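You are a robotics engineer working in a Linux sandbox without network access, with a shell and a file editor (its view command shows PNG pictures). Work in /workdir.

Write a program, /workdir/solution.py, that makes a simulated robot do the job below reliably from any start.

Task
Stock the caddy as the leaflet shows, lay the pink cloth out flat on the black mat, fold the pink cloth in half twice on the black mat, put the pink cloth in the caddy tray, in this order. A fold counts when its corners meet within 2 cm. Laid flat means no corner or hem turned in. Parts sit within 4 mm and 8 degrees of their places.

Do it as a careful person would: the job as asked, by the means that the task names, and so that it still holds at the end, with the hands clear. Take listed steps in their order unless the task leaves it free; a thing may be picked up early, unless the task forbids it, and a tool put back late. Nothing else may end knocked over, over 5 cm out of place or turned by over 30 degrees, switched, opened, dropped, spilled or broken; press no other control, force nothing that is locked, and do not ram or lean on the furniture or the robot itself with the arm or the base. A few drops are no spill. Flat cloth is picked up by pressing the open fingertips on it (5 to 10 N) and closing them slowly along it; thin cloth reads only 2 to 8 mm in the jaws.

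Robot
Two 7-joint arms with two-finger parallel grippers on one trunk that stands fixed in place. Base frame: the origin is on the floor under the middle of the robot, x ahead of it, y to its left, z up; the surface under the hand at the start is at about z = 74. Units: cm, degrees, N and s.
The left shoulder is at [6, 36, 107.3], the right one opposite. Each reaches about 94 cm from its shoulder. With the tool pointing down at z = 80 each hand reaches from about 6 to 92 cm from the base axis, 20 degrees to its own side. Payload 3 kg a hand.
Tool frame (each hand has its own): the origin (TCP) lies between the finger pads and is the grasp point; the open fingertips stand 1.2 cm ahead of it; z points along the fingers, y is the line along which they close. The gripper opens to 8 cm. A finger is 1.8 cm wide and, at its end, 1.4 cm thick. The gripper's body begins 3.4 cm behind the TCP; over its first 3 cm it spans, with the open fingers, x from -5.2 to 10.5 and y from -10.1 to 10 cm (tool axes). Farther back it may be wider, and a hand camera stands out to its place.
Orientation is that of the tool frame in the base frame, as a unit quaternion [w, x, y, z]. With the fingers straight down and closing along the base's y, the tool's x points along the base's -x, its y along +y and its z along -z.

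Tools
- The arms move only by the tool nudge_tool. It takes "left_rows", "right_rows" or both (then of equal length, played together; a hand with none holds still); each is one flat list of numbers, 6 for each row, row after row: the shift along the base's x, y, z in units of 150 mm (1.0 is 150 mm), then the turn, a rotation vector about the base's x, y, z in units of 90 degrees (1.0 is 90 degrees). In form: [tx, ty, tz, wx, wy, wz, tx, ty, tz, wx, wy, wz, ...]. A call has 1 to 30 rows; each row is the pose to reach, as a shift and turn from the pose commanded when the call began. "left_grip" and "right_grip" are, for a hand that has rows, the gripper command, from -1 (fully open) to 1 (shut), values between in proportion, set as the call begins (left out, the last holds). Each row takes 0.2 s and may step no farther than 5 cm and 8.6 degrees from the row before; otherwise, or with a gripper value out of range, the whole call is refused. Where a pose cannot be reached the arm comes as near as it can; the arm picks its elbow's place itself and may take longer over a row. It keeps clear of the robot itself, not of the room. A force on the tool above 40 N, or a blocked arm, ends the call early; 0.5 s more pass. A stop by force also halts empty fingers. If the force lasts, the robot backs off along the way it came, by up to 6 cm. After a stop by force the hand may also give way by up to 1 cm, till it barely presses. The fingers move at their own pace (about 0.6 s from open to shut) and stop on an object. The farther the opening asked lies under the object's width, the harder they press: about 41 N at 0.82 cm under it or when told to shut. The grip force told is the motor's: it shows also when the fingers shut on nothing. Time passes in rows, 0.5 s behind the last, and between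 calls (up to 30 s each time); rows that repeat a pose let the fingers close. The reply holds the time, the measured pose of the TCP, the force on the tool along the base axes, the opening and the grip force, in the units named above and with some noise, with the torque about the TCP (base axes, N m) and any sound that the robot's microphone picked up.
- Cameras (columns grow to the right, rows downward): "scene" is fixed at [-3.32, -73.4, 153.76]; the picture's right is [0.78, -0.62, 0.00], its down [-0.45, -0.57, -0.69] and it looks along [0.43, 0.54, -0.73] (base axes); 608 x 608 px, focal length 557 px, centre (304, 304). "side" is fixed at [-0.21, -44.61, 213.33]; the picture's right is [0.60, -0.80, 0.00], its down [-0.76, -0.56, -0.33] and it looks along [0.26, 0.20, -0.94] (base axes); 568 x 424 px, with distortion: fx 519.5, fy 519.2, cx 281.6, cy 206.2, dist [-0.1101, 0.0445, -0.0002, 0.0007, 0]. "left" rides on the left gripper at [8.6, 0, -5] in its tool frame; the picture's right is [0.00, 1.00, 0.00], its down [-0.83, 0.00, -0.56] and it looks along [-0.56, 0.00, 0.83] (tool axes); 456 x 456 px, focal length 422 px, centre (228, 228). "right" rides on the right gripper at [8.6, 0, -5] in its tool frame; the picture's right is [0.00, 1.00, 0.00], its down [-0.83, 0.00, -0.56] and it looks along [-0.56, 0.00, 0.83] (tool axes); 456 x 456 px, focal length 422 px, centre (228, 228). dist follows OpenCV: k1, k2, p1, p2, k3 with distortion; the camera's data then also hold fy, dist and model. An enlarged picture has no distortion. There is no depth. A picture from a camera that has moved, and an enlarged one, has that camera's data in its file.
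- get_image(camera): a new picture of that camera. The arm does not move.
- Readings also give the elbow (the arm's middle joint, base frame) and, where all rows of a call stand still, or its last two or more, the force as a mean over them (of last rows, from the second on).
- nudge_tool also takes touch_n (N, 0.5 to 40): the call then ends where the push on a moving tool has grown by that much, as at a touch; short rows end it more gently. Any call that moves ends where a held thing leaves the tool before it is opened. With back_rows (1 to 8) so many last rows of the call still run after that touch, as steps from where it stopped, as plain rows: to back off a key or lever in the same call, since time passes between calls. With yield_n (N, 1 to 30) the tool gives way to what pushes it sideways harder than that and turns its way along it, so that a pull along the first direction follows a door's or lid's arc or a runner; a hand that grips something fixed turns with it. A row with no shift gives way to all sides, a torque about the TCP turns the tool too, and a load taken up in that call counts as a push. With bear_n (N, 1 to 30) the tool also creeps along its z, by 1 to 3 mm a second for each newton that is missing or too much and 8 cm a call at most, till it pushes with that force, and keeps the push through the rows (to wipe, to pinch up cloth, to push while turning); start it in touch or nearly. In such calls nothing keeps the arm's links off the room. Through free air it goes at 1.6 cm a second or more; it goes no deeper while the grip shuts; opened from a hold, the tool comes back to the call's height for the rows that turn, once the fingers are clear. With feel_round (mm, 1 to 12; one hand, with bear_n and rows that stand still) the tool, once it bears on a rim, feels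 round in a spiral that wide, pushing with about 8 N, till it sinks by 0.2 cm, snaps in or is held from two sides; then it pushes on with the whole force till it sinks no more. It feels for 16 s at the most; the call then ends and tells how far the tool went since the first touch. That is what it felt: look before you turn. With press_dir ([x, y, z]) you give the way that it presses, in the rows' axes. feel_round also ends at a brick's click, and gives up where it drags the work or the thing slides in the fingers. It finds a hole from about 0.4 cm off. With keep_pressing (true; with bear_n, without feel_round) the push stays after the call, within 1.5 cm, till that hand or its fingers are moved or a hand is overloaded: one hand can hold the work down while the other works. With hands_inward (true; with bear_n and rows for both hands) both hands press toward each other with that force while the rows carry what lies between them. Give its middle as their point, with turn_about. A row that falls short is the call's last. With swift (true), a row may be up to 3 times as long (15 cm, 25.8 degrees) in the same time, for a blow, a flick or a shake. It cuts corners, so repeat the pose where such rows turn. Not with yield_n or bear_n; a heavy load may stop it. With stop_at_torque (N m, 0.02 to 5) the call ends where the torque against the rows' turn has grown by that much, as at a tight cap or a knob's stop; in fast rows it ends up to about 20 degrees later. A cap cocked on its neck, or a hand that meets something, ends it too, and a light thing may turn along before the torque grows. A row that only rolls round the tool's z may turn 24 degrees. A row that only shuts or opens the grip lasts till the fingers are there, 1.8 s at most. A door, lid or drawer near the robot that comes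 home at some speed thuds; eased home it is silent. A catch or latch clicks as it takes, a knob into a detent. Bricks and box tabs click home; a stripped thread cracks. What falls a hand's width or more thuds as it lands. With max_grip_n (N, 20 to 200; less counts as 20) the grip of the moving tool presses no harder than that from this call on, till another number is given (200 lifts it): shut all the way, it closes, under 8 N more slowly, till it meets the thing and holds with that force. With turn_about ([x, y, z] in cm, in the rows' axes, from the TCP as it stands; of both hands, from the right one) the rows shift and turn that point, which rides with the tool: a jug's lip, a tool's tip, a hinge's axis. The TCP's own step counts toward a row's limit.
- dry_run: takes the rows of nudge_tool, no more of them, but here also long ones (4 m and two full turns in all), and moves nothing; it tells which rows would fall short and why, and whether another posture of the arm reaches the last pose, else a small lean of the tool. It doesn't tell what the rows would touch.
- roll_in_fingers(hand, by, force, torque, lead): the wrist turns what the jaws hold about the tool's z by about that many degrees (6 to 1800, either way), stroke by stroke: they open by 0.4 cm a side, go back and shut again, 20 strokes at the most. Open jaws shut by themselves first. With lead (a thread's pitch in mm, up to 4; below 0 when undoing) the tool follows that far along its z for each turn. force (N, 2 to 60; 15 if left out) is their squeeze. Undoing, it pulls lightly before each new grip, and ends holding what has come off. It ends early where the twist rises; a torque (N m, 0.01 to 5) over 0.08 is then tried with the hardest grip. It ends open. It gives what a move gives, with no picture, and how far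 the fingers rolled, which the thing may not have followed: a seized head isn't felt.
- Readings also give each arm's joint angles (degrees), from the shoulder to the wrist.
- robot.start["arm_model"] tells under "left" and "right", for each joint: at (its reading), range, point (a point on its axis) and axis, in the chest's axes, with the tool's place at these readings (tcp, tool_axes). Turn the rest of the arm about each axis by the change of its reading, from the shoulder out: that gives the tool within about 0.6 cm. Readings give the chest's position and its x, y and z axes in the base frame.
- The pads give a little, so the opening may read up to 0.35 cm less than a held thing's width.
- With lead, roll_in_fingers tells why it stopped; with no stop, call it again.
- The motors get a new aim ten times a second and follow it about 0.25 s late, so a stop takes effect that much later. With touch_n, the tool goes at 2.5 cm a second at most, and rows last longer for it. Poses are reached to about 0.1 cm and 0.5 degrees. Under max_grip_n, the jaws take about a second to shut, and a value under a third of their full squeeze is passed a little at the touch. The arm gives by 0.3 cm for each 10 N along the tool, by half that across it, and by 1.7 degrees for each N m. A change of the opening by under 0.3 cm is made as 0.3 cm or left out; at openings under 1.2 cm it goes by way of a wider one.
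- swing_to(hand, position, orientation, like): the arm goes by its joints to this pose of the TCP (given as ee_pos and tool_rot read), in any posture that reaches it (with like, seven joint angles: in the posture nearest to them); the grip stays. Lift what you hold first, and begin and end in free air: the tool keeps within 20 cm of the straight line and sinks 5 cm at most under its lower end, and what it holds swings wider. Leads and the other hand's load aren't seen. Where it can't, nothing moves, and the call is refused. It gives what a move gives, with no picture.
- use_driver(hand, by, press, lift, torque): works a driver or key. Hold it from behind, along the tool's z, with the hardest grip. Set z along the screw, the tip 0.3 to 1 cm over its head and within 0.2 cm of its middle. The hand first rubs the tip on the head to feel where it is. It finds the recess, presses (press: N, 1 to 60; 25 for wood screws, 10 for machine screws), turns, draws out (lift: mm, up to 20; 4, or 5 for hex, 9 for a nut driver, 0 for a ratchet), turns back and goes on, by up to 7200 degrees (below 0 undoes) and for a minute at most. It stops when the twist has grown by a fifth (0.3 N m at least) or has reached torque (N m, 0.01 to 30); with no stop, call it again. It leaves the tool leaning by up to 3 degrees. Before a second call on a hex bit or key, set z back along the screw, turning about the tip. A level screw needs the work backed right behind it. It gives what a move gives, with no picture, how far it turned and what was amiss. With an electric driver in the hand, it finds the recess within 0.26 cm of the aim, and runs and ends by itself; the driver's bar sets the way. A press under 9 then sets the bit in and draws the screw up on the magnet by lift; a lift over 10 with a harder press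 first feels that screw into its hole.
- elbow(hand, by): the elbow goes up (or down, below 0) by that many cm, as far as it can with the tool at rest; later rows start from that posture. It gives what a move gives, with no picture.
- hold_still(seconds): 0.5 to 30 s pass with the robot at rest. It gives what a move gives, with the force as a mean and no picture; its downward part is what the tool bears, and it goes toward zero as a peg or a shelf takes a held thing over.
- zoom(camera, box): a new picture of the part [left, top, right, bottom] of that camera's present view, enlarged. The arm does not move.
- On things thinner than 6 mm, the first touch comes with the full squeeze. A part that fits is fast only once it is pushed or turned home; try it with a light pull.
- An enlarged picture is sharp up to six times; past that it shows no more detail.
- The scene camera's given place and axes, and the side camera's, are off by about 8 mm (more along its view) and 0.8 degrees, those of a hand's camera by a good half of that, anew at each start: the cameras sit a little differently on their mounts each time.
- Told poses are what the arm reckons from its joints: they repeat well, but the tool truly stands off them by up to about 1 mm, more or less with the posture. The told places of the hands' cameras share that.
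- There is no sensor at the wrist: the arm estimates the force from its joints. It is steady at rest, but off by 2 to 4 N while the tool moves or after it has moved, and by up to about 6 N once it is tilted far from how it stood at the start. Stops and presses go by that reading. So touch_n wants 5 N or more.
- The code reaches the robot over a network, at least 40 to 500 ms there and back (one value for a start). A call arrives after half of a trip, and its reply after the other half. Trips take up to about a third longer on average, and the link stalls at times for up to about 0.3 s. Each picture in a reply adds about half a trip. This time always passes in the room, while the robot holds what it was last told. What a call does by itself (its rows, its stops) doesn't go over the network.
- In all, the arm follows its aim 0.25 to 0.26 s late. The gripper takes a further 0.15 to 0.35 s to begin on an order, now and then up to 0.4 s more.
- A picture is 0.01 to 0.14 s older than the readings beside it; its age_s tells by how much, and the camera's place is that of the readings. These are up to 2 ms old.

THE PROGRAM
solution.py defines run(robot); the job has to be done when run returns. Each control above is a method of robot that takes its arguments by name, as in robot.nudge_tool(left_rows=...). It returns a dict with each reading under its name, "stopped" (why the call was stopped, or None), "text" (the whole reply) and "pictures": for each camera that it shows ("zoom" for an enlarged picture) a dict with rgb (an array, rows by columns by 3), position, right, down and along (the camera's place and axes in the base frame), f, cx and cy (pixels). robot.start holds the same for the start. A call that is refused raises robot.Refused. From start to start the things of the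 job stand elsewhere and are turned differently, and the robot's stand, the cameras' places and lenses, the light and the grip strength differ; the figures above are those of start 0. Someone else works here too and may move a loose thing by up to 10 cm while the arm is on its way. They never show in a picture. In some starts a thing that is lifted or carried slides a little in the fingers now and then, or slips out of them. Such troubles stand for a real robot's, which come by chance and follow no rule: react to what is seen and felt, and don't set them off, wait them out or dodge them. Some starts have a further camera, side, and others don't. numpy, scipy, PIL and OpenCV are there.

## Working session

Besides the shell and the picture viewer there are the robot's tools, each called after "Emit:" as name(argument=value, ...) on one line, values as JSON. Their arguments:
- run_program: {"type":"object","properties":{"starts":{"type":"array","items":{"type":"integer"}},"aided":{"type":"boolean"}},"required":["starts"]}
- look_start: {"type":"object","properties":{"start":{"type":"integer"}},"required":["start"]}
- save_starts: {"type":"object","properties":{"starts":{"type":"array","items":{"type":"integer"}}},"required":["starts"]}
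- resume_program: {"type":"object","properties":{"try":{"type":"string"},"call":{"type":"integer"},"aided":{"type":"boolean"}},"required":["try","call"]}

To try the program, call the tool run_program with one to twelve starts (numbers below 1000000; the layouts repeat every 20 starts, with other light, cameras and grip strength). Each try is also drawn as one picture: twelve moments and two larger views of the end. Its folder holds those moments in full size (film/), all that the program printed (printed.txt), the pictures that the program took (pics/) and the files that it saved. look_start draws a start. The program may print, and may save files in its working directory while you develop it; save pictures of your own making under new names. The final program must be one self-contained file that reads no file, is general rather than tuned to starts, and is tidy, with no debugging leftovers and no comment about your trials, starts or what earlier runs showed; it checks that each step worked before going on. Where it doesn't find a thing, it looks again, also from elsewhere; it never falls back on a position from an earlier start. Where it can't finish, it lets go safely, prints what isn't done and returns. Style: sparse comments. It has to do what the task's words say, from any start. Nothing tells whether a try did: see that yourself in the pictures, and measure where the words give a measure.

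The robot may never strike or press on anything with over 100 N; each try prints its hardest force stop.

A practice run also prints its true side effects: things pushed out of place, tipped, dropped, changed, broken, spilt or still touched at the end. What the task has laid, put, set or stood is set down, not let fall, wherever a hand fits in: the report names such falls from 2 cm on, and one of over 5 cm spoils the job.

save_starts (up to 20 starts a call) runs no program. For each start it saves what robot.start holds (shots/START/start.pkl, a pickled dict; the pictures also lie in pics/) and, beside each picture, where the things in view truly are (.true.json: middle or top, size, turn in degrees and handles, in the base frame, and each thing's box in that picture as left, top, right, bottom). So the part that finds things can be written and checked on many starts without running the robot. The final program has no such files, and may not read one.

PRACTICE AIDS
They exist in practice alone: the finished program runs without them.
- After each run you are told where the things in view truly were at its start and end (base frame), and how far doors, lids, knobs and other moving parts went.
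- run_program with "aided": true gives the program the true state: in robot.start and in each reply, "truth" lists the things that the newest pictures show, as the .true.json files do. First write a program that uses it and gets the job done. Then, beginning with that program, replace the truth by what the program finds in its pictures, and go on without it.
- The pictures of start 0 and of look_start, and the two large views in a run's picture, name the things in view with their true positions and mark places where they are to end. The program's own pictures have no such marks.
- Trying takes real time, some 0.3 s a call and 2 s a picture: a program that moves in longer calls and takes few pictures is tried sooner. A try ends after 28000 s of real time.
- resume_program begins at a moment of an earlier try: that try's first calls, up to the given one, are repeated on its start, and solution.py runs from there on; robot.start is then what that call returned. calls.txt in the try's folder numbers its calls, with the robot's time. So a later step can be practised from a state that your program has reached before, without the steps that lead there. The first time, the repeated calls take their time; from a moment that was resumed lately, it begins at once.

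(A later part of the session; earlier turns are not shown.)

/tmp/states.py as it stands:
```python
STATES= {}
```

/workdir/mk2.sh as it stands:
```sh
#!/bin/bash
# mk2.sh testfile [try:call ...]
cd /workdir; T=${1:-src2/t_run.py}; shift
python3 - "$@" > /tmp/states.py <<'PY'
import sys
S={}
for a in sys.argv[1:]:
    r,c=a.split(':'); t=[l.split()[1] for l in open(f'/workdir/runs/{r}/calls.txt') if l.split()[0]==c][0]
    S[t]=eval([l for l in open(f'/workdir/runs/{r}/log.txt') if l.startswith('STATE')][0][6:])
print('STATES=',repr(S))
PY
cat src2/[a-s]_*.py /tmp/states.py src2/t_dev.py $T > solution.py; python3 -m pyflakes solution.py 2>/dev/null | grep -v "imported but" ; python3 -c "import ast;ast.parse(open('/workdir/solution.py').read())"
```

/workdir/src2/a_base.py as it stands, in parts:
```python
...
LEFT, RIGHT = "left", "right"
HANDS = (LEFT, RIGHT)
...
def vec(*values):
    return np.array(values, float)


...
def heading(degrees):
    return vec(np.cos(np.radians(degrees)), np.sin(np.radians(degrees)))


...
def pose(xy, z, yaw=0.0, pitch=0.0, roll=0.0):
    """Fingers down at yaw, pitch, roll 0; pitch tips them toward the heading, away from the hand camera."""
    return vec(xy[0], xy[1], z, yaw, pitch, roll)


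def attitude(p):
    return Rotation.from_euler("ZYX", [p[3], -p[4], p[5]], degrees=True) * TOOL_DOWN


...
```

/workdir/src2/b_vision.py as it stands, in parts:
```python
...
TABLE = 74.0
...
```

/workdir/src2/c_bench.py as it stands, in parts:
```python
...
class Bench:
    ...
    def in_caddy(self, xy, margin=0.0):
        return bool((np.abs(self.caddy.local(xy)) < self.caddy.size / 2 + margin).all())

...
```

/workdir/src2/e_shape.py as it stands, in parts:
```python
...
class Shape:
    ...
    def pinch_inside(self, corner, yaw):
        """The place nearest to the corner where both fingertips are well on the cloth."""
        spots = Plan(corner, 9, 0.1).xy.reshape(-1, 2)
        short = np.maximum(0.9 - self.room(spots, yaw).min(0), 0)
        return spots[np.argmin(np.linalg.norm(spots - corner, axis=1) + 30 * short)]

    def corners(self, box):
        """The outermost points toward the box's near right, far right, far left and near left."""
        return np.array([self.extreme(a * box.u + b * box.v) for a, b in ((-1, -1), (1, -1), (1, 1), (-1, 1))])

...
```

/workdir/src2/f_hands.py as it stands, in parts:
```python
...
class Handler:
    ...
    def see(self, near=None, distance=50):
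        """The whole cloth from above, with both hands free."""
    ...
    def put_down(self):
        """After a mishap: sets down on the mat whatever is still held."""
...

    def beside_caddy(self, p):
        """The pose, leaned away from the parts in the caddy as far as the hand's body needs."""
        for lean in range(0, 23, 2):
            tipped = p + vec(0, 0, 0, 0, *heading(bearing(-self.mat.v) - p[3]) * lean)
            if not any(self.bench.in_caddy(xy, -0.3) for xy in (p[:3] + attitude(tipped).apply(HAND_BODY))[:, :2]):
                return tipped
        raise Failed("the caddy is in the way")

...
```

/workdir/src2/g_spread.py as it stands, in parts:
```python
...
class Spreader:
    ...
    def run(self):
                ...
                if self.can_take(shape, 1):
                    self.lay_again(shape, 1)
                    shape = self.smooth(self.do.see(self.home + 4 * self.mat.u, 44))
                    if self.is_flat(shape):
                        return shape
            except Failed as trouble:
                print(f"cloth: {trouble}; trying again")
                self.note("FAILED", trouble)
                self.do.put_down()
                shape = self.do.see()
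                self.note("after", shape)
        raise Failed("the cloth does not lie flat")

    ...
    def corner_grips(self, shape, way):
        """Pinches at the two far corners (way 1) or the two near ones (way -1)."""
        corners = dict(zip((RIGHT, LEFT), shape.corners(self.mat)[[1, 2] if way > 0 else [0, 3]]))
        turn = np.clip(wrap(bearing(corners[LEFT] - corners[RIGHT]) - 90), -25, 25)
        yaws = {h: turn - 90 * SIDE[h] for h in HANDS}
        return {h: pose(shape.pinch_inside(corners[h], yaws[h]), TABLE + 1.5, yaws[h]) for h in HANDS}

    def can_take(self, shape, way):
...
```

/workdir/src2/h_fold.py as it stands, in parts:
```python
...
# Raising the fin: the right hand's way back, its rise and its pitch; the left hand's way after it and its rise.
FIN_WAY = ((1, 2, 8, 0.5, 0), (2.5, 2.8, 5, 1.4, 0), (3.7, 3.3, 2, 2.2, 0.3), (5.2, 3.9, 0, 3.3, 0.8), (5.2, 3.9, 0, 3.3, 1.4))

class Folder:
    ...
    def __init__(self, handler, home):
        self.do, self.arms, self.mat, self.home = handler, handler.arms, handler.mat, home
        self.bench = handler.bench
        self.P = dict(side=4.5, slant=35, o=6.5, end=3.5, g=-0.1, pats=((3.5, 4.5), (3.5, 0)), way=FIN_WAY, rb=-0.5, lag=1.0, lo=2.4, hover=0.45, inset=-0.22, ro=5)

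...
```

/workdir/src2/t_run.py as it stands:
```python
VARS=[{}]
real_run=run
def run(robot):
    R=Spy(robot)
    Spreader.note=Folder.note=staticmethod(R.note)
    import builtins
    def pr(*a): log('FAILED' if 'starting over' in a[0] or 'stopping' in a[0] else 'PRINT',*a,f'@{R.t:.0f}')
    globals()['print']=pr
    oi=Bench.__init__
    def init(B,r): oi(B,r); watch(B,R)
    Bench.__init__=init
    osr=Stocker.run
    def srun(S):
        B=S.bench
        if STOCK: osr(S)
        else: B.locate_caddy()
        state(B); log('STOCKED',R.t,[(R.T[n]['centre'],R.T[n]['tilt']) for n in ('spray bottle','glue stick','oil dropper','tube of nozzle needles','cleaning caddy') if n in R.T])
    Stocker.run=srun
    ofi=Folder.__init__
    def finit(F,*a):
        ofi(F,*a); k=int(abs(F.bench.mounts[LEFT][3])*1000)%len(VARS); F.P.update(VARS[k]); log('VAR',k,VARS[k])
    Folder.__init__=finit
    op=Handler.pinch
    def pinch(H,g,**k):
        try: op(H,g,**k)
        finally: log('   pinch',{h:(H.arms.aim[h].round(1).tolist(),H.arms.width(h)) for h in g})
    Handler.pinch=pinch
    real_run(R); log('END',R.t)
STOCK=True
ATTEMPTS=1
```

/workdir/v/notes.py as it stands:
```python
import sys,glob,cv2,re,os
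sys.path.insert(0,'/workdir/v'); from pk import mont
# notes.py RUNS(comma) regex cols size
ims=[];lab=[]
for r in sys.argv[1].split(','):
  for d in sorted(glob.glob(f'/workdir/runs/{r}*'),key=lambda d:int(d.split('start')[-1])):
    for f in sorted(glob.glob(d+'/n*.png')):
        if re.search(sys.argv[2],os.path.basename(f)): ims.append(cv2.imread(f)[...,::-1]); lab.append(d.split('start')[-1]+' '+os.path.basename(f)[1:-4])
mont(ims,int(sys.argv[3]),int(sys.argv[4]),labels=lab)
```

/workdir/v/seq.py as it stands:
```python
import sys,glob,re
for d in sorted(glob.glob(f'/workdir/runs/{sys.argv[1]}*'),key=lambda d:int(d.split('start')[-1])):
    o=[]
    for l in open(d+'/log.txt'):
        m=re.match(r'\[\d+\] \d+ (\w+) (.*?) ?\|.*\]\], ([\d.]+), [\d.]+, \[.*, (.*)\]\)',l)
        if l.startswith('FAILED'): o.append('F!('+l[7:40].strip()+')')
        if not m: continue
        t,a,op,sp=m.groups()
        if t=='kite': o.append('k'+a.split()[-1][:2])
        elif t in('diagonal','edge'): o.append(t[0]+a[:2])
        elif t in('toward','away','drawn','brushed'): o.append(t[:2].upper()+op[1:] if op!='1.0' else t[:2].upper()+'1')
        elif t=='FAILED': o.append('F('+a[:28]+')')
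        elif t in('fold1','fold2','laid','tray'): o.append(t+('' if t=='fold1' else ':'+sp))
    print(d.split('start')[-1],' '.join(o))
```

View /workdir/v/m.png

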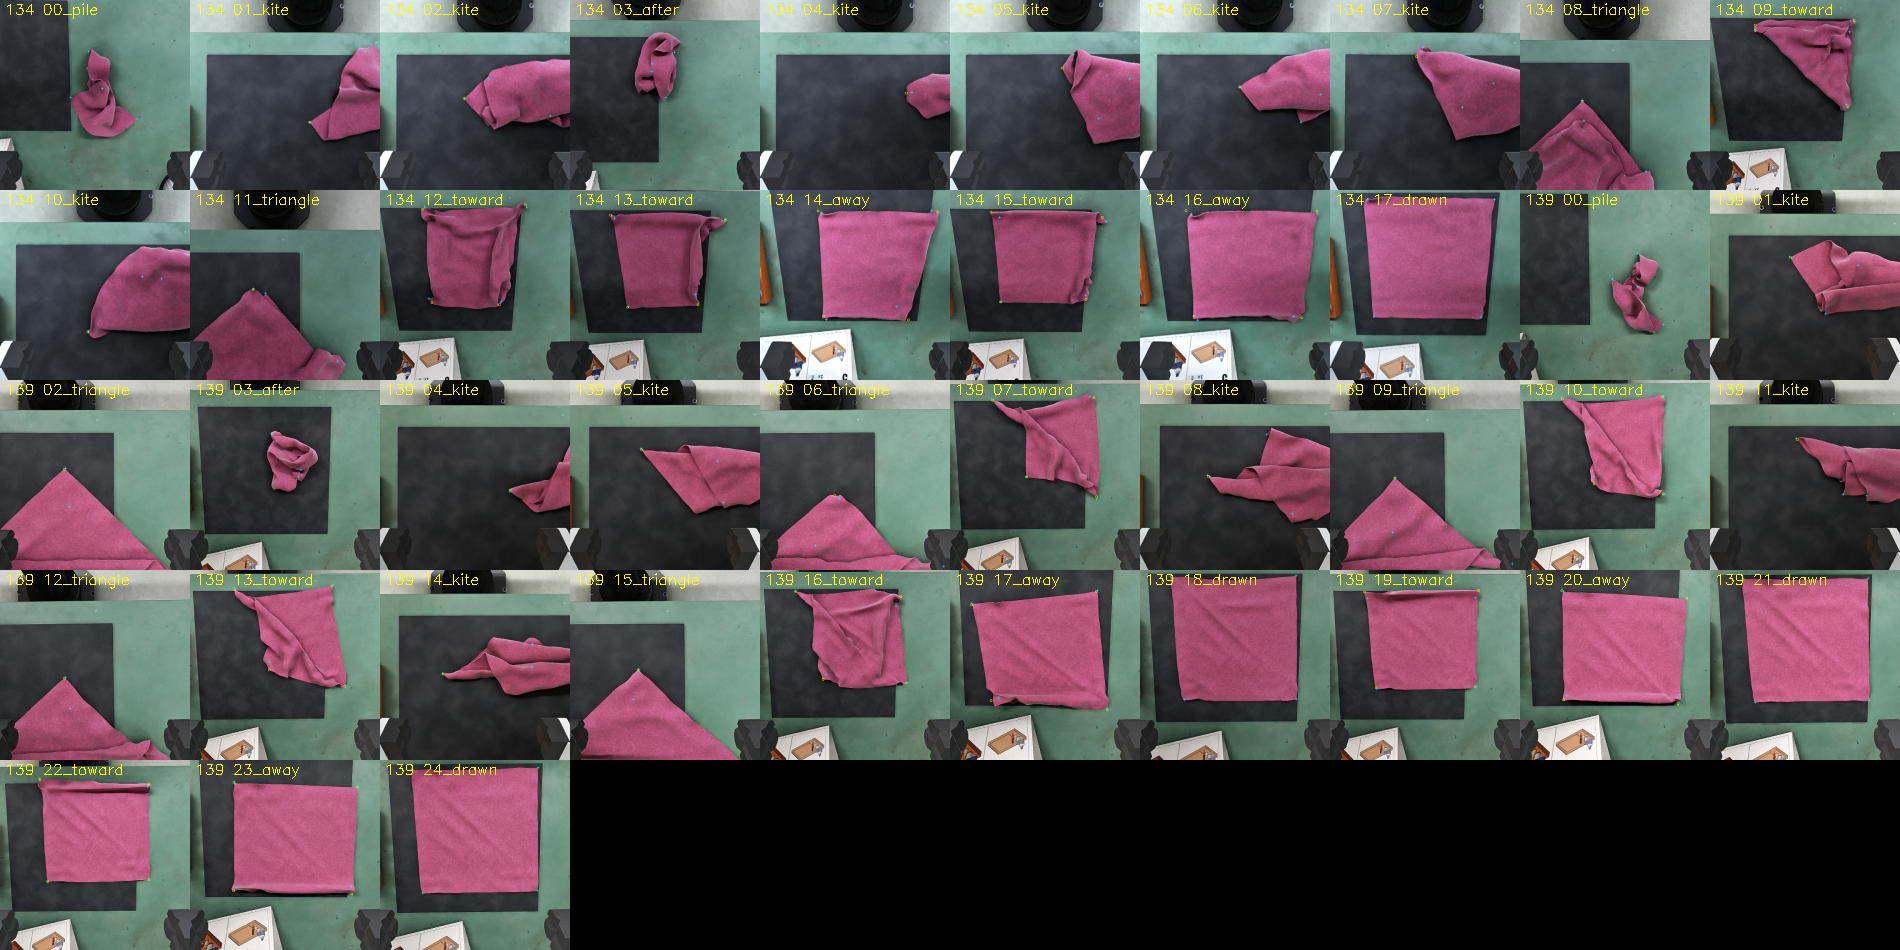

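```bash
cd /workdir && python3 - <<'E'
p='src2/h_fold.py'; s=open(p).read()
s=s.replace("(3.7, 3.3, 2, 2.2, 0.3), (5.2, 3.9, 0, 3.3, 0.8), (5.2, 3.9, 0, 3.3, 1.4))","(3.7, 3.3, 2, 2.2, 0.3), (3.7, 3.3, 2, 2.2, 0.9))")
s=s.replace("g=-0.1,","g=0.0,").replace("rb=-0.5,","rb=0.0,").replace("lag=1.0,","lag=0.5,")
open(p,'w').write(s)
p='src2/g_spread.py'; s=open(p).read()
s=s.replace('''        return {h: pose(shape.pinch_inside(corners[h], yaws[h]), TABLE + 1.5, yaws[h]) for h in HANDS}
''','''        grips = {h: pose(shape.pinch_inside(corners[h], yaws[h]), TABLE + 1.5, yaws[h]) for h in HANDS}
        while not self.do.clears_caddy(grips[RIGHT] + vec(0, 0, 0, 0, -18, 0)):
            grips[RIGHT][:2] += 0.5 * self.mat.v
        return grips
''')
s=s.replace('''                self.do.put_down()
                shape = self.do.see()
''','''                self.do.put_down()
                shape, rounds = self.do.see(), rounds + 1
''')
open(p,'w').write(s)
p='src2/f_hands.py'; s=open(p).read()
s=s.replace('''    def beside_caddy(self, p):
''','''    def clears_caddy(self, p):
        return not any(self.bench.in_caddy(xy, -0.3) for xy in (p[:3] + attitude(p).apply(HAND_BODY))[:, :2])

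    def beside_caddy(self, p):
''')
s=s.replace('''            if not any(self.bench.in_caddy(xy, -0.3) for xy in (p[:3] + attitude(tipped).apply(HAND_BODY))[:, :2]):
''','''            if self.clears_caddy(tipped):
''')
open(p,'w').write(s)
E
python3 - <<'E'
exec(open('/workdir/src2/a_base.py').read())
HAND_BODY = np.array([(x, y, -3.4) for x, half in ((-5.2, 10), (0, 10), (5.2, 10), (8, 4), (11, 3)) for y in np.linspace(-half, half, 7)])
for pit in (-18,0,18):
    p=pose((50,0),75,90,pit); print(pit,(attitude(p).apply(HAND_BODY))[:,1].min(),(attitude(p).apply(HAND_BODY))[:,2].min())
print(heading(-90-90))
E
grep -E "pinch|!|fold1" runs/109_start142/log.txt | tail -12 | cut -c1-250; grep -B6 -A3 "! reach 210" runs/109_start141/log.txt | cut -c1-300
```

```text
-18 -9.41096389837187 1.6267037846537962
0 -11.0 3.4
18 -11.512279460121514 -0.16559478272089892
[-1.0000000e+00 -1.2246468e-16]
   pinch {'left': ([68.8, 26.0, 76.4, -91.2, 0.0, 0.0], 0.24), 'right': ([68.2, 1.2, 76.5, 88.8, 0.0, 0.0], 0.27)}
   pinch {'left': ([50.1, 22.4, 76.5, -89.9, 0.0, 0.0], 0.16), 'right': ([50.0, -4.7, 76.5, 90.1, 0.0, 0.0], 0.24)}
   pinch {'left': ([68.8, 25.9, 76.4, -90.4, 0.0, 0.0], 0.27), 'right': ([68.6, -0.1, 76.4, 89.6, 0.0, 0.0], 0.24)}
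   pinch {'right': ([48.6, 9.0, 76.6, 0.6, 15.0, 0.0], 0.22), 'left': ([74.9, 9.3, 76.6, 0.6, 0.0, 0.0], 0.22)}
[342] 754 fold1 area 0.500 [[46.6  2.8] [76.   2.4] [76.2 17.7] [46.4 17.8]] [29.4 15.3 29.8 15.1] [0.  0.  0.4 0.6] | ([[75.9, 17.2, 74.4], [46.3, 16.9, 74.8], [46.7, 17.4, 74.8], [75.3, 17.2, 76.0]], 0.51, 76.0, [1.7, 29.6])
   pinch {'right': ([60.8, 2.9, 75.6, 89.5, 16.0, 0.0], 0.16)}
   ! 816.5 stopped in row 1 (right hand): the force on the tool passed its limit at 40 ['pinch', 'pinch', 'shut', 'set_opening'] [([60.87, 2.74, 75.69], 0.0)]
   pinch {'right': ([60.7, 2.7, 76.5, 89.5, 16.0, 0.0], 4.97)}
   pinch {'right': ([60.8, 2.9, 75.6, 89.5, 16.0, 0.0], 0.19)}
   ! 844.0 stopped in row 1 (right hand): the force on the tool passed its limit at 40 ['pinch', 'pinch', 'shut', 'set_opening'] [([60.79, 2.75, 75.7], 0.0)]
   pinch {'right': ([60.7, 2.8, 75.5, 89.5, 16.0, 0.0], 0.19)}
   pinch {'right': ([60.7, 2.7, 76.3, 89.5, 16.0, 0.0], 4.97)}
[83] 131 pile area 0.216 | ([[48.9, 15.7, 74.1], [59.9, 17.3, 74.1], [67.9, 30.9, 74.1], [60.0, 13.3, 74.1]], 0.22, 80.6, [11.1, 24.3])
   pinch {'left': ([68.0, 26.8, 76.2, -87.5, 0.0, 0.0], 0.25)}
[95] 163 kite area 0.225 [ 49.6 -12. ] 32.99 | ([[49.6, -12.0, 74.4], [48.4, -3.3, 75.2], [48.4, 24.8, 78.1], [50.6, 2.9, 75.6]], 0.32, 80.0, [8.8, 37.0])
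   pinch {'right': ([49.3, -8.2, 76.5, 94.5, 0.0, 0.0], 0.28)}
[103] 187 diagonal 37.0 | ([[41.1, -19.0, 103.9], [44.8, -2.4, 100.1], [41.4, 25.3, 103.6], [44.4, 3.0, 98.3]], 0.24, 103.9, [17.4, 44.3])
[111] 204 triangle area 0.227 [57.8 -7.5] | ([[63.1, -19.2, 77.3], [66.5, -3.0, 74.5], [63.0, 22.9, 75.8], [64.5, 2.9, 74.4]], 0.27, 78.2, [16.8, 42.1])
   ! reach 210.1 {'left': ([61.0, -7.0, 78.0, 9.0, 0.0, 0.0], [61.0, -4.0, 81.0, 10.0, -0.0, -1.0], 62, [20.9, 43.8, 16.7, 95.5, -15.3, 42.3, 54.0])}
   ~ 211.1 elbow left [21.0, 44.0, 17.0, 96.0, -15.0, 42.0, 54.0] [21.0, 44.0, 17.0, 96.0, -15.0, 42.0, 54.0]
   ~ 212.0 elbow right [5.0, 38.0, 13.0, 116.0, 23.0, 25.0, -96.0] [5.0, 38.0, 13.0, 116.0, 23.0, 25.0, -96.0]
   ! reach 212.8 {'left': ([61.0, -7.0, 78.0, 9.0, 0.0, 0.0], [61.0, -4.0, 81.0, 10.0, -0.0, -1.0], 62, [20.8, 43.8, 16.7, 95.6, -15.3, 42.0, 54.0])}
```

```bash
cd /workdir && sed -i 's/^STOCK=True/STOCK=False/' src2/t_run.py && ./mk2.sh && grep -n "self.P = \|^FIN_WAY" solution.py
```

```text
1180:FIN_WAY = ((1, 2, 8, 0.5, 0), (2.5, 2.8, 5, 1.4, 0), (3.7, 3.3, 2, 2.2, 0.3), (3.7, 3.3, 2, 2.2, 0.9))
1189:        self.P = dict(side=4.5, slant=35, o=6.5, end=3.5, g=0.0, pats=((3.5, 4.5), (3.5, 0)), way=FIN_WAY, rb=0.0, lag=0.5, lo=2.4, hover=0.45, inset=-0.22, ro=5)
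```

Emit:
run_program(starts=[145,146,147,148,149,150,151,152,153,154,155,156], aided=true)

```text
start 145: the program ran to its end; ended at 595 s after 214 calls; force stops 3, the hardest at 40 N; side effects: none; picture: runs/110_start145/film.png
truly, at the start (base frame, cm): spray bottle middle [42.3, -40.8, 79.7], turned -155.0 degrees; glue stick middle [36.9, -26.8, 78.6], turned 97.0 degrees; oil dropper middle [34.4, -11.1, 78.4], turned -117.0 degrees; tube of nozzle needles middle [40.9, -14.7, 78.3], turned -114.0 degrees; pink cloth middle [55.7, 44.9, 76.2], its own corners [[45.7, 39.8, 74.1], [56.1, 42.7, 74.1], [61.4, 56.4, 74.1], [56.1, 37.4, 74.1]], 20% lying open; black mat top [53.2, 17.0, 74.3], turned -90.0 degrees; caddy tray top [54.7, -19.5, 74.7], turned -90.0 degrees; cleaning caddy middle [54.7, -16.8, 75.6], turned -90.0 degrees; leaflet middle [87.1, 12.9, 87.3], turned -94.0 degrees; test cube middle [92.1, -31.7, 75.5], turned -81.0 degrees
truly, at the end (base frame, cm): spray bottle middle [42.3, -40.8, 79.7], turned -155.0 degrees; glue stick middle [36.9, -26.8, 78.6], turned 97.0 degrees; oil dropper middle [34.4, -11.1, 78.4], turned -117.0 degrees; tube of nozzle needles middle [40.9, -14.7, 78.3], turned -114.0 degrees; pink cloth middle [51.1, 16.5, 74.9], its own corners [[38.3, 23.6, 74.4], [38.9, 23.6, 74.6], [63.3, 23.7, 74.6], [63.9, 23.5, 74.4]], 44% lying open; caddy tray top [54.7, -19.5, 74.7], turned -90.0 degrees

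start 146: the program ran to its end; ended at 535 s after 206 calls; force stops 0; side effects: none; picture: runs/110_start146/film.png
truly, at the start (base frame, cm): spray bottle middle [46.5, -42.9, 79.7], turned 93.0 degrees; glue stick middle [41.1, -42.9, 78.6], turned 26.0 degrees; oil dropper middle [44.0, -52.7, 78.4], turned -79.0 degrees; tube of nozzle needles middle [39.2, -36.5, 78.3], turned -99.0 degrees; pink cloth middle [64.7, 13.4, 76.0], its own corners [[52.3, 13.3, 74.3], [62.7, 14.1, 74.1], [76.5, 22.4, 74.3], [61.3, 7.2, 74.9]], 20% lying open; black mat top [58.2, -13.0, 74.3], turned -90.0 degrees; caddy tray top [59.7, -49.5, 74.7], turned -90.0 degrees; cleaning caddy middle [59.7, -46.8, 75.6], turned -90.0 degrees
truly, at the end (base frame, cm): spray bottle middle [46.5, -42.9, 79.7], turned 93.0 degrees; glue stick middle [41.1, -42.9, 78.6], turned 26.0 degrees; oil dropper middle [44.0, -52.7, 78.4], turned -79.0 degrees; tube of nozzle needles middle [39.2, -36.5, 78.3], turned -99.0 degrees; pink cloth middle [61.0, -49.4, 75.2], its own corners [[68.4, -42.5, 76.7], [68.3, -43.2, 77.3], [67.7, -43.2, 74.8], [67.0, -43.4, 74.9]], 27% lying open; black mat top [58.2, -13.0, 74.3], turned -90.0 degrees; caddy tray top [59.7, -49.5, 74.7], turned -90.0 degrees; cleaning caddy middle [59.7, -46.8, 75.6], turned -90.0 degrees

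start 147: the program ran to its end; ended at 573 s after 252 calls; force stops 4, the hardest at 40 N; side effects: none; picture: runs/110_start147/film.png
truly, at the start (base frame, cm): spray bottle middle [34.4, -26.8, 79.7], turned -9.0 degrees; glue stick middle [31.8, -38.9, 78.6], turned 83.0 degrees; oil dropper middle [36.5, -38.6, 78.4], turned -107.0 degrees; tube of nozzle needles middle [32.3, -21.9, 78.3], turned -80.0 degrees; pink cloth middle [48.8, 38.3, 75.7], its own corners [[38.3, 36.5, 74.1], [47.2, 38.8, 74.1], [59.4, 48.2, 74.6], [45.0, 32.3, 74.2]], 21% lying open; black mat top [48.2, 2.0, 74.3], turned -90.0 degrees; caddy tray top [49.7, -34.5, 74.7], turned -90.0 degrees; cleaning caddy middle [49.7, -31.8, 75.6], turned -90.0 degrees; leaflet middle [81.4, -14.5, 87.3], turned -95.0 degrees
truly, at the end (base frame, cm): spray bottle middle [34.4, -26.8, 79.7], turned -9.0 degrees; glue stick middle [31.8, -38.9, 78.6], turned 83.0 degrees; oil dropper middle [36.5, -38.6, 78.4], turned -107.0 degrees; tube of nozzle needles middle [32.3, -21.9, 78.3], turned -80.0 degrees; pink cloth middle [50.4, -34.7, 75.1], its own corners [[58.9, -28.6, 75.1], [57.5, -28.4, 75.3], [58.0, -30.3, 74.8], [58.7, -29.3, 75.8]], 27% lying open; black mat top [48.2, 2.0, 74.3], turned -90.0 degrees; caddy tray top [49.7, -34.5, 74.7], turned -90.0 degrees; cleaning caddy middle [49.7, -31.8, 75.6], turned -90.0 degrees

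start 148: the program ran to its end; ended at 1206 s after 497 calls; force stops 4, the hardest at 40 N; side effects: none; picture: runs/110_start148/film.png
truly, at the start (base frame, cm): spray bottle middle [47.1, -45.7, 79.7], turned -163.0 degrees; glue stick middle [39.1, -22.6, 78.6], turned 167.0 degrees; oil dropper middle [45.7, -34.5, 78.4], turned -60.0 degrees; tube of nozzle needles middle [40.2, -14.8, 78.3], turned -60.0 degrees; pink cloth middle [64.2, 33.8, 75.9], its own corners [[53.1, 32.1, 74.1], [62.5, 33.7, 74.1], [73.5, 43.1, 74.1], [61.3, 28.3, 74.9]], 20% lying open; black mat top [58.2, 7.0, 74.3], turned -90.0 degrees; caddy tray top [59.7, -29.5, 74.7], turned -90.0 degrees; cleaning caddy middle [59.7, -26.8, 75.6], turned -90.0 degrees
truly, at the end (base frame, cm): spray bottle middle [47.1, -45.7, 79.7], turned -163.0 degrees; glue stick middle [39.1, -22.6, 78.6], turned 167.0 degrees; oil dropper middle [45.7, -34.5, 78.4], turned -60.0 degrees; tube of nozzle needles middle [40.2, -14.8, 78.3], turned -60.0 degrees; pink cloth middle [59.9, -30.1, 75.9], its own corners [[68.8, -24.3, 75.3], [58.1, -38.1, 75.1], [68.9, -24.0, 74.8], [68.8, -24.0, 75.0]], 26% lying open; black mat top [58.2, 7.0, 74.3], turned -90.0 degrees; caddy tray top [59.7, -29.5, 74.7], turned -90.0 degrees

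start 149: the program ran to its end; ended at 565 s after 220 calls; force stops 0; side effects: none; picture: runs/110_start149/film.png
truly, at the start (base frame, cm): spray bottle middle [45.2, -51.1, 79.7], turned 44.0 degrees; glue stick middle [40.4, -20.5, 78.6], turned -13.0 degrees; oil dropper middle [38.7, -30.4, 78.4], turned -101.0 degrees; tube of nozzle needles middle [36.0, -20.5, 78.3], turned -120.0 degrees; pink cloth middle [58.5, 40.2, 76.4], its own corners [[49.0, 34.3, 74.1], [60.3, 38.2, 74.1], [64.1, 51.3, 74.1], [58.3, 34.5, 74.8]], 19% lying open; black mat top [53.2, 7.0, 74.3], turned -90.0 degrees; caddy tray top [54.7, -29.5, 74.7], turned -90.0 degrees; cleaning caddy middle [54.7, -26.8, 75.6], turned -90.0 degrees; leaflet middle [87.5, 6.8, 87.3], turned -101.0 degrees
truly, at the end (base frame, cm): spray bottle middle [45.2, -51.1, 79.7], turned 44.0 degrees; glue stick middle [40.4, -20.5, 78.6], turned -13.0 degrees; oil dropper middle [38.7, -30.4, 78.4], turned -101.0 degrees; tube of nozzle needles middle [36.0, -20.5, 78.3], turned -120.0 degrees; pink cloth middle [55.1, -28.4, 75.1], its own corners [[63.3, -22.8, 75.3], [63.4, -23.2, 76.0], [62.3, -22.5, 74.8], [62.2, -22.3, 75.6]], 27% lying open; black mat top [53.2, 7.0, 74.3], turned -90.0 degrees; caddy tray top [54.7, -29.5, 74.7], turned -90.0 degrees; cleaning caddy middle [54.7, -26.8, 75.6], turned -90.0 degrees

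start 150: the program ran to its end; ended at 485 s after 200 calls; force stops 0; side effects: none; picture: runs/110_start150/film.png
truly, at the start (base frame, cm): spray bottle middle [36.8, -38.4, 79.7], turned -31.0 degrees; glue stick middle [33.4, -16.0, 78.6], turned -82.0 degrees; oil dropper middle [40.1, -32.5, 78.4], turned -73.0 degrees; tube of nozzle needles middle [36.8, -21.7, 78.3], turned -88.0 degrees; pink cloth middle [57.5, 40.9, 75.9], its own corners [[47.0, 41.1, 74.5], [58.0, 39.6, 74.1], [65.2, 49.6, 74.1], [53.8, 34.7, 74.1]], 20% lying open; black mat top [53.2, 7.0, 74.3], turned -90.0 degrees; caddy tray top [54.7, -29.5, 74.7], turned -90.0 degrees; cleaning caddy middle [54.7, -26.8, 75.6], turned -90.0 degrees; leaflet middle [85.0, 2.3, 87.3], turned -98.0 degrees; test cube middle [92.1, -41.7, 75.5], turned -81.0 degrees
truly, at the end (base frame, cm): spray bottle middle [36.8, -38.4, 79.7], turned -31.0 degrees; glue stick middle [33.4, -16.0, 78.6], turned -82.0 degrees; oil dropper middle [40.1, -32.5, 78.4], turned -73.0 degrees; tube of nozzle needles middle [36.8, -21.7, 78.3], turned -88.0 degrees; pink cloth middle [56.8, 10.0, 74.7], its own corners [[49.9, 16.0, 74.7], [49.9, 15.8, 74.9], [51.0, 18.8, 74.4], [50.8, 18.4, 74.4]], 28% lying open; black mat top [53.2, 7.0, 74.3], turned -90.0 degrees; caddy tray top [54.7, -29.5, 74.7], turned -90.0 degrees; cleaning caddy middle [54.7, -26.8, 75.6], turned -90.0 degrees

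start 151: the program ran to its end; ended at 610 s after 256 calls; force stops 2, the hardest at 40 N; side effects: none; picture: runs/110_start151/film.png
truly, at the start (base frame, cm): spray bottle middle [47.2, -54.5, 79.7], turned 123.0 degrees; glue stick middle [40.1, -34.3, 78.6], turned 67.0 degrees; oil dropper middle [36.5, -39.6, 78.4], turned -80.0 degrees; tube of nozzle needles middle [33.7, -28.3, 78.3], turned -66.0 degrees; pink cloth middle [59.3, 31.3, 76.0], its own corners [[51.3, 24.6, 74.1], [60.2, 30.2, 74.1], [62.4, 41.1, 74.4], [62.1, 25.2, 74.1]], 19% lying open; black mat top [53.2, -3.0, 74.3], turned -90.0 degrees; caddy tray top [54.7, -39.5, 74.7], turned -90.0 degrees; cleaning caddy middle [54.7, -36.8, 75.6], turned -90.0 degrees; leaflet middle [89.4, -23.9, 87.3], turned -79.0 degrees
truly, at the end (base frame, cm): spray bottle middle [47.2, -54.5, 79.7], turned 123.0 degrees; glue stick middle [40.1, -34.3, 78.6], turned 67.0 degrees; oil dropper middle [36.5, -39.6, 78.4], turned -80.0 degrees; tube of nozzle needles middle [33.7, -28.3, 78.3], turned -66.0 degrees; pink cloth middle [55.2, -39.3, 75.3], its own corners [[63.2, -33.2, 74.9], [63.1, -33.4, 74.8], [63.1, -34.7, 74.8], [63.3, -33.8, 75.1]], 26% lying open; black mat top [53.2, -3.0, 74.3], turned -90.0 degrees; caddy tray top [54.7, -39.5, 74.7], turned -90.0 degrees; cleaning caddy middle [54.7, -36.8, 75.6], turned -90.0 degrees

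start 152: the program ran to its end; ended at 430 s after 181 calls; force stops 0; side effects: none; picture: runs/110_start152/film.png
truly, at the start (base frame, cm): spray bottle middle [38.2, -64.5, 79.7], turned 146.0 degrees; glue stick middle [40.2, -55.0, 78.6], turned -172.0 degrees; oil dropper middle [35.8, -53.4, 78.4], turned -114.0 degrees; tube of nozzle needles middle [36.5, -49.0, 78.3], turned -74.0 degrees; pink cloth middle [60.9, 9.3, 76.1], its own corners [[51.3, 3.4, 74.1], [61.1, 7.6, 74.1], [67.9, 20.8, 74.1], [62.4, 3.5, 74.1]], 21% lying open; black mat top [53.2, -23.0, 74.3], turned -90.0 degrees; caddy tray top [54.7, -59.5, 74.7], turned -90.0 degrees; cleaning caddy middle [54.7, -56.8, 75.6], turned -90.0 degrees; leaflet middle [87.8, -26.2, 87.3], turned -78.0 degrees
truly, at the end (base frame, cm): spray bottle middle [38.2, -64.5, 79.7], turned 146.0 degrees; glue stick middle [40.2, -55.0, 78.6], turned -172.0 degrees; oil dropper middle [35.8, -53.4, 78.4], turned -114.0 degrees; tube of nozzle needles middle [36.5, -49.0, 78.3], turned -74.0 degrees; pink cloth middle [55.4, -59.4, 75.3], its own corners [[63.7, -54.0, 75.0], [63.8, -54.7, 75.3], [58.4, -54.9, 75.2], [62.7, -53.5, 74.8]], 26% lying open; black mat top [53.2, -23.0, 74.3], turned -90.0 degrees; caddy tray top [54.7, -59.5, 74.7], turned -90.0 degrees; cleaning caddy middle [54.7, -56.8, 75.6], turned -90.0 degrees

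start 153: the program ran to its end; ended at 585 s after 254 calls; force stops 4, the hardest at 40 N; side effects: none; picture: runs/110_start153/film.png
truly, at the start (base frame, cm): spray bottle middle [44.6, -65.2, 79.7], turned 99.0 degrees; glue stick middle [38.2, -45.1, 78.6], turned -99.0 degrees; oil dropper middle [37.7, -54.0, 78.4], turned -73.0 degrees; tube of nozzle needles middle [37.0, -39.6, 78.3], turned -63.0 degrees; pink cloth middle [55.7, 14.3, 76.0], its own corners [[43.8, 9.2, 74.1], [55.5, 14.1, 74.1], [62.5, 25.5, 74.1], [55.2, 8.0, 74.1]], 26% lying open; black mat top [53.2, -13.0, 74.3], turned -90.0 degrees; caddy tray top [54.7, -49.5, 74.7], turned -90.0 degrees; cleaning caddy middle [54.7, -46.8, 75.6], turned -90.0 degrees
truly, at the end (base frame, cm): spray bottle middle [44.6, -65.2, 79.7], turned 99.0 degrees; glue stick middle [38.2, -45.1, 78.6], turned -99.0 degrees; oil dropper middle [37.7, -54.0, 78.4], turned -73.0 degrees; tube of nozzle needles middle [37.0, -39.6, 78.3], turned -63.0 degrees; pink cloth middle [55.5, -49.3, 75.1], its own corners [[62.0, -42.1, 76.0], [61.8, -42.0, 76.2], [62.0, -42.8, 74.8], [61.6, -42.1, 75.9]], 26% lying open; black mat top [53.2, -13.0, 74.3], turned -90.0 degrees; caddy tray top [54.7, -49.5, 74.7], turned -90.0 degrees; cleaning caddy middle [54.7, -46.8, 75.6], turned -90.0 degrees

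start 154: the program ran to its end; ended at 453 s after 197 calls; force stops 0; side effects: none; picture: runs/110_start154/film.png
truly, at the start (base frame, cm): spray bottle middle [46.0, -56.9, 79.7], turned 147.0 degrees; glue stick middle [51.5, -30.4, 78.6], turned -95.0 degrees; oil dropper middle [48.3, -36.9, 78.4], turned -120.0 degrees; tube of nozzle needles middle [52.0, -35.7, 78.3], turned -94.0 degrees; pink cloth middle [69.0, 18.8, 75.9], its own corners [[57.8, 15.3, 74.1], [68.0, 19.2, 74.1], [77.3, 29.7, 74.2], [70.7, 10.1, 74.1]], 27% lying open; black mat top [63.2, -8.0, 74.3], turned -90.0 degrees; caddy tray top [64.7, -44.5, 74.7], turned -90.0 degrees; cleaning caddy middle [64.7, -41.8, 75.6], turned -90.0 degrees
truly, at the end (base frame, cm): spray bottle middle [46.0, -56.9, 79.7], turned 147.0 degrees; glue stick middle [51.5, -30.4, 78.6], turned -95.0 degrees; oil dropper middle [48.3, -36.9, 78.4], turned -120.0 degrees; tube of nozzle needles middle [52.0, -35.7, 78.3], turned -94.0 degrees; pink cloth middle [65.9, -44.3, 75.3], its own corners [[73.5, -37.7, 74.8], [73.2, -37.9, 75.2], [73.3, -39.6, 74.8], [72.2, -37.8, 74.8]], 26% lying open; black mat top [63.2, -8.0, 74.3], turned -90.0 degrees; caddy tray top [64.7, -44.5, 74.7], turned -90.0 degrees; cleaning caddy middle [64.7, -41.8, 75.6], turned -90.0 degrees

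start 155: the program ran to its end; ended at 420 s after 183 calls; force stops 0; side effects: none; picture: runs/110_start155/film.png
truly, at the start (base frame, cm): spray bottle middle [47.9, -66.3, 79.7], turned 150.0 degrees; glue stick middle [55.1, -68.3, 78.6], turned 46.0 degrees; oil dropper middle [45.9, -49.0, 78.4], turned -120.0 degrees; tube of nozzle needles middle [41.3, -38.3, 78.3], turned -73.0 degrees; pink cloth middle [59.0, 19.0, 75.9], its own corners [[46.9, 13.6, 74.1], [59.6, 18.2, 74.1], [62.7, 31.9, 74.1], [62.0, 9.5, 76.1]], 23% lying open; black mat top [58.2, -13.0, 74.3], turned -90.0 degrees; caddy tray top [59.7, -49.5, 74.7], turned -90.0 degrees; cleaning caddy middle [59.7, -46.8, 75.6], turned -90.0 degrees
truly, at the end (base frame, cm): spray bottle middle [47.9, -66.3, 79.7], turned 150.0 degrees; glue stick middle [55.1, -68.3, 78.6], turned 46.0 degrees; oil dropper middle [45.9, -49.0, 78.4], turned -120.0 degrees; tube of nozzle needles middle [41.3, -38.3, 78.3], turned -73.0 degrees; pink cloth middle [60.7, -48.9, 75.1], its own corners [[68.0, -42.1, 74.8], [68.4, -43.0, 75.2], [67.4, -42.8, 74.8], [66.8, -41.3, 74.8]], 27% lying open; black mat top [58.2, -13.0, 74.3], turned -90.0 degrees; caddy tray top [59.7, -49.5, 74.7], turned -90.0 degrees; cleaning caddy middle [59.7, -46.8, 75.6], turned -90.0 degrees

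start 156: the program ran to its end; ended at 1712 s after 666 calls; force stops 2, the hardest at 40 N; side effects: none; picture: runs/110_start156/film.png
truly, at the start (base frame, cm): spray bottle middle [49.7, -51.0, 79.7], turned -4.0 degrees; glue stick middle [46.1, -28.6, 78.6], turned 166.0 degrees; oil dropper middle [46.8, -40.4, 78.4], turned -85.0 degrees; tube of nozzle needles middle [39.5, -24.8, 78.3], turned -68.0 degrees; pink cloth middle [58.8, 36.7, 76.3], its own corners [[47.7, 38.5, 74.5], [59.0, 37.0, 74.1], [67.2, 46.2, 74.1], [51.9, 34.9, 78.5]], 20% lying open; black mat top [58.2, 2.0, 74.3], turned -90.0 degrees; caddy tray top [59.7, -34.5, 74.7], turned -90.0 degrees; cleaning caddy middle [59.7, -31.8, 75.6], turned -90.0 degrees
truly, at the end (base frame, cm): spray bottle middle [49.7, -51.0, 79.7], turned -4.0 degrees; glue stick middle [46.1, -28.6, 78.6], turned 166.0 degrees; oil dropper middle [46.8, -40.4, 78.4], turned -85.0 degrees; tube of nozzle needles middle [39.5, -24.8, 78.3], turned -68.0 degrees; pink cloth middle [55.8, 2.0, 75.0], its own corners [[43.4, 8.8, 74.7], [43.7, 8.7, 75.1], [66.8, 9.9, 74.4], [68.8, 8.3, 74.4]], 44% lying open; black mat top [58.2, 2.0, 74.3], turned -90.0 degrees; caddy tray top [59.7, -34.5, 74.7], turned -90.0 degrees; cleaning caddy middle [59.7, -31.8, 75.6], turned -90.0 degrees
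```

```bash
cd /workdir; python3 v/f2.py 110 | cut -c1-220; python3 v/seq.py 110 | cut -c1-420; rm -f v/m.png; python3 v/notes.py 110 "inside|fold2" 8 235
```

```text
110_start145 R 0 {} [ 0.   0.   0.   0.1]
   [193] skew -0.5  0.2 | shut -0.7  0.0 trav 2.1 1.7 w0.24 0.37 FAILED stopping: the fingers did not get hold of both layers @582
110_start146 R 0 {} [ 0.2  0.   0.   0.9]
   [137] skew -0.3  0.1 | shut -0.3 -0.1 trav 3.0 2.9 w0.5 0.38 | fold2[160] x[-0.1  0.1  0.5 -0.1] y[ 0.4  0.2 -0.2 -0.5] z[ 0.6  0.8  0.   0.5] = 1.0 (0.9)
    tray[204] x[ 0.4  0.3 -0.3 -1. ] y[ 0.7  0.   0.  -0.2] z[ 1.9  2.5  0.   0.1] = 2.7 (1.7)
110_start147 R 0 {} [ 0.   0.   0.2  1.7]
   [184] skew -0.3  0.4 | shut -0.4  0.1 trav 3.3 2.6 w0.47 0.36 | fold2[206] x[-0.1  0.1  1.3 -0.1] y[ 0.6  0.4 -0.4 -0.5] z[ 1.   1.1  0.   0.5] = 2.0 (1.7)
    tray[251] x[ 0.5  0.4 -0.4 -0.9] y[ 0.4 -0.3 -1.3  0.6] z[ 0.3  1.   0.   0.5] = 2.0 (2.0)
110_start148 R 0 {} [ 0.9  0.2  0.   0.6]
   [428] skew -0.2 -0.5 | shut -0.4 -0.4 trav 2.8 3.0 w0.48 0.34 | fold2[451] x[-0.  -0.   2.2  0.1] y[-0.2  0.3 -1.1  0.2] z[ 0.   0.9  0.6  0. ] = 2.7 (2.7)
    tray[496] x[  0.    0.  -10.7   0.1] y[  0.1  -0.2 -14.    0.1] z[ 0.2  0.5  0.3  0. ] = 17.8 (17.8) FAILED stopping: the cloth does not lie folded in the tray @1195
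110_start149 R 0 {} [ 0.3  0.   0.2  1.6]
   [151] skew -0.2  0.2 | shut -0.2  0.0 trav 3.3 2.7 w0.48 0.33 | fold2[174] x[-0.3  0.1  0.2 -0.1] y[ 0.2  0.5 -0.2 -0.4] z[ 0.7  1.   0.   0.5] = 1.2 (0.9)
    tray[219] x[ 0.5  0.6 -0.5 -0.6] y[-0.2 -0.6  0.1  0.3] z[ 0.5  1.2  0.   0.8] = 1.8 (1.5)
110_start150 R 0 {} [ 0.1  0.   0.   0. ]
   [157] skew -0.1  0.3 | shut -0.1  0.1 trav 3.2 2.8 w0.46 0.34 | fold2[192] x[-0.4 -0.4  0.7  0.5] y[-1.2 -1.4  1.6  1.2] z[ 0.3  0.5  0.   0. ] = 3.2 (3.2) FAILED stopping: the corners of the second fold do not meet @
110_start151 R 0 {} [ 0.   0.   0.8  0. ]
   [186] skew -0.6  2.9 | shut -0.6  2.4 trav 3.3 2.6 w0.41 0.34 | fold2[209] x[-0.3  0.2  0.7 -0.2] y[-0.   0.2  0.  -0.2] z[ 0.1  0.4  0.   0. ] = 1.0 (1.0)
    tray[254] x[ 0.   0.1 -0.1 -0.1] y[ 0.4 -0.2 -1.1  0.2] z[ 0.1  0.3  0.   0. ] = 1.5 (1.5)
110_start152 R 0 {} [ 0.   0.   0.5  0. ]
   [112] skew -0.5  0.2 | shut -0.2 -0.3 trav 3.3 2.8 w0.42 0.35 | fold2[135] x[-0.2  0.2  0.6 -0.3] y[ 0.3  0.4 -0.3 -0.6] z[ 0.7  0.8  0.   0.1] = 1.4 (1.2)
    tray[179] x[ 0.5  0.6 -4.8 -0.5] y[ 0.4 -0.4 -0.5  0.9] z[ 0.2  0.5  0.4  0. ] = 5.4 (5.4)
110_start153 R 0 {} [ 0.1  0.   0.4  1.8]
   [162] skew -0.1  1.3 | shut -0.1  1.0 trav 2.9 3.0 w0.46 0.4 | fold2[208] x[-0.4 -0.5  0.4  0.9] y[ 0.3  0.1 -0.2 -1.5] z[ 0.9  1.   0.   0.7] = 2.3 (2.3)
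    tray[252] x[ 0.1 -0.1  0.1 -0.3] y[ 0.   0.1 -0.7  0. ] z[ 1.2  1.4  0.   1.1] = 1.6 (0.8)
110_start154 R 0 {} [ 0.6  0.   0.4  0. ]
   [128] skew -0.9  0.4 | shut -0.8 -0.2 trav 3.2 3.3 w0.42 0.37 | fold2[151] x[-0.4  0.2  0.8 -0.2] y[ 0.   0.   0.3 -0.6] z[ 0.2  0.5  0.   0. ] = 1.3 (1.3)
    tray[195] x[ 0.2 -0.   0.  -1. ] y[ 0.1 -0.1 -1.8  0. ] z[ 0.   0.4  0.   0. ] = 2.1 (2.1)
110_start155 R 0 {} [ 0.7  0.3  0.2  0. ]
   [114] skew -0.3  0.3 | shut -0.4  0.1 trav 2.7 2.5 w0.81 0.35 | fold2[137] x[-0.5  0.5  0.9 -0.8] y[-0.1  0.6  0.1 -1.2] z[ 0.  1.  0.  0.] = 2.4 (2.2)
    tray[181] x[ 0.3  0.7 -0.3 -0.9] y[ 0.4 -0.5 -0.3  1.2] z[ 0.   0.4  0.   0. ] = 2.4 (2.3)
110_start156 R 0 {} [ 0.   0.5  0.   1.5]
   [646] skew  0.1 -0.4 | shut -0.1 -2.2 trav 2.0 2.2 w0.24 0.36 FAILED stopping: the fingers did not get hold of both layers @1702
145 k29 k32 d33 F(the cloth slipped out of the) k18 k29 k40 d37 e22 TO.84 e26 AW.86 DR.98 fold1 F!(stopping: the fingers did not get)
146 k38 d37 e22 TO.74 e19 AW.79 e23 TO.87 e27 AW.88 DR1 fold1 fold2:1.0 laid:3.0 tray:2.7
147 k37 d37 e22 TO.82 e22 AW.85 DR.95 e28 TO.86 e26 AW.88 DR.99 BR1 fold1 fold2:2.0 laid:1.9 tray:2.0
148 k33 d37 F(the fingers did not get hold) k16 k25 k34 d37 e21 TO.73 e20 AW.77 e23 TO.82 e26 AW.84 e24 TO.84 e28 AW.85 k34 d37 e20 TO.53 k30 k31 d37 e21 TO.8 e22 AW.81 DR.97 BR.98 e28 TO.87 e26 AW.87 DR.98 fold1 fold2:2.7 laid:16.9 tray:17.8 F!(stopping: the cloth does not lie)
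149 k37 d37 e21 TO.81 e20 AW.82 DR.93 e28 TO.88 e25 AW.9 DR.99 BR1 fold1 fold2:1.2 laid:2.4 tray:1.8
150 k34 d35 e21 TO.66 e20 TO.66 e20 AW.75 e23 TO.91 e27 AW.92 DR1 fold1 fold2:3.2 F!(stopping: the corners of the seco)
151 k33 d37 e21 TO.72 e20 AW.76 e24 TO.87 e24 AW.87 DR.97 e26 TO.87 e26 AW.9 DR.99 fold1 fold2:1.0 laid:3.0 tray:1.5
152 k33 d37 e21 TO.8 e26 AW.88 DR.99 fold1 fold2:1.4 laid:4.9 tray:5.4
153 k37 d37 e21 TO.82 e23 AW.89 DR.98 e26 TO.88 e25 AW.89 DR.99 BR1 fold1 fold2:2.3 laid:1.7 tray:1.6
154 k27 k35 d37 e20 TO.9 e26 AW.86 DR.98 fold1 fold2:1.3 laid:2.1 tray:2.1
155 k32 d37 e22 TO.82 e25 AW.88 DR.97 fold1 fold2:2.4 laid:2.5 tray:2.4
156 k36 d37 e21 TO.86 e25 AW.87 DR.99 BR1 e25 TO.88 e28 AW.89 DR.99 BR.99 e24 TO.86 e27 AW.88 DR1 DR1 BR.98 k35 d37 e21 TO.82 F(the cloth slipped out of the) k29 k34 d37 e22 TO.43 k33 d35 e21 TO.77 e23 AW.88 e24 TO.78 e24 AW.8 e24 TO.76 e23 AW.79 k35 d37 e20 TO.79 e20 AW.85 DR.94 e27 TO.89 e25 AW.87 DR.96 DR.95 e28 TO.87 e25 AW.91 DR1 BR1 fold1 F!(stopping: the fingers did not get)
```

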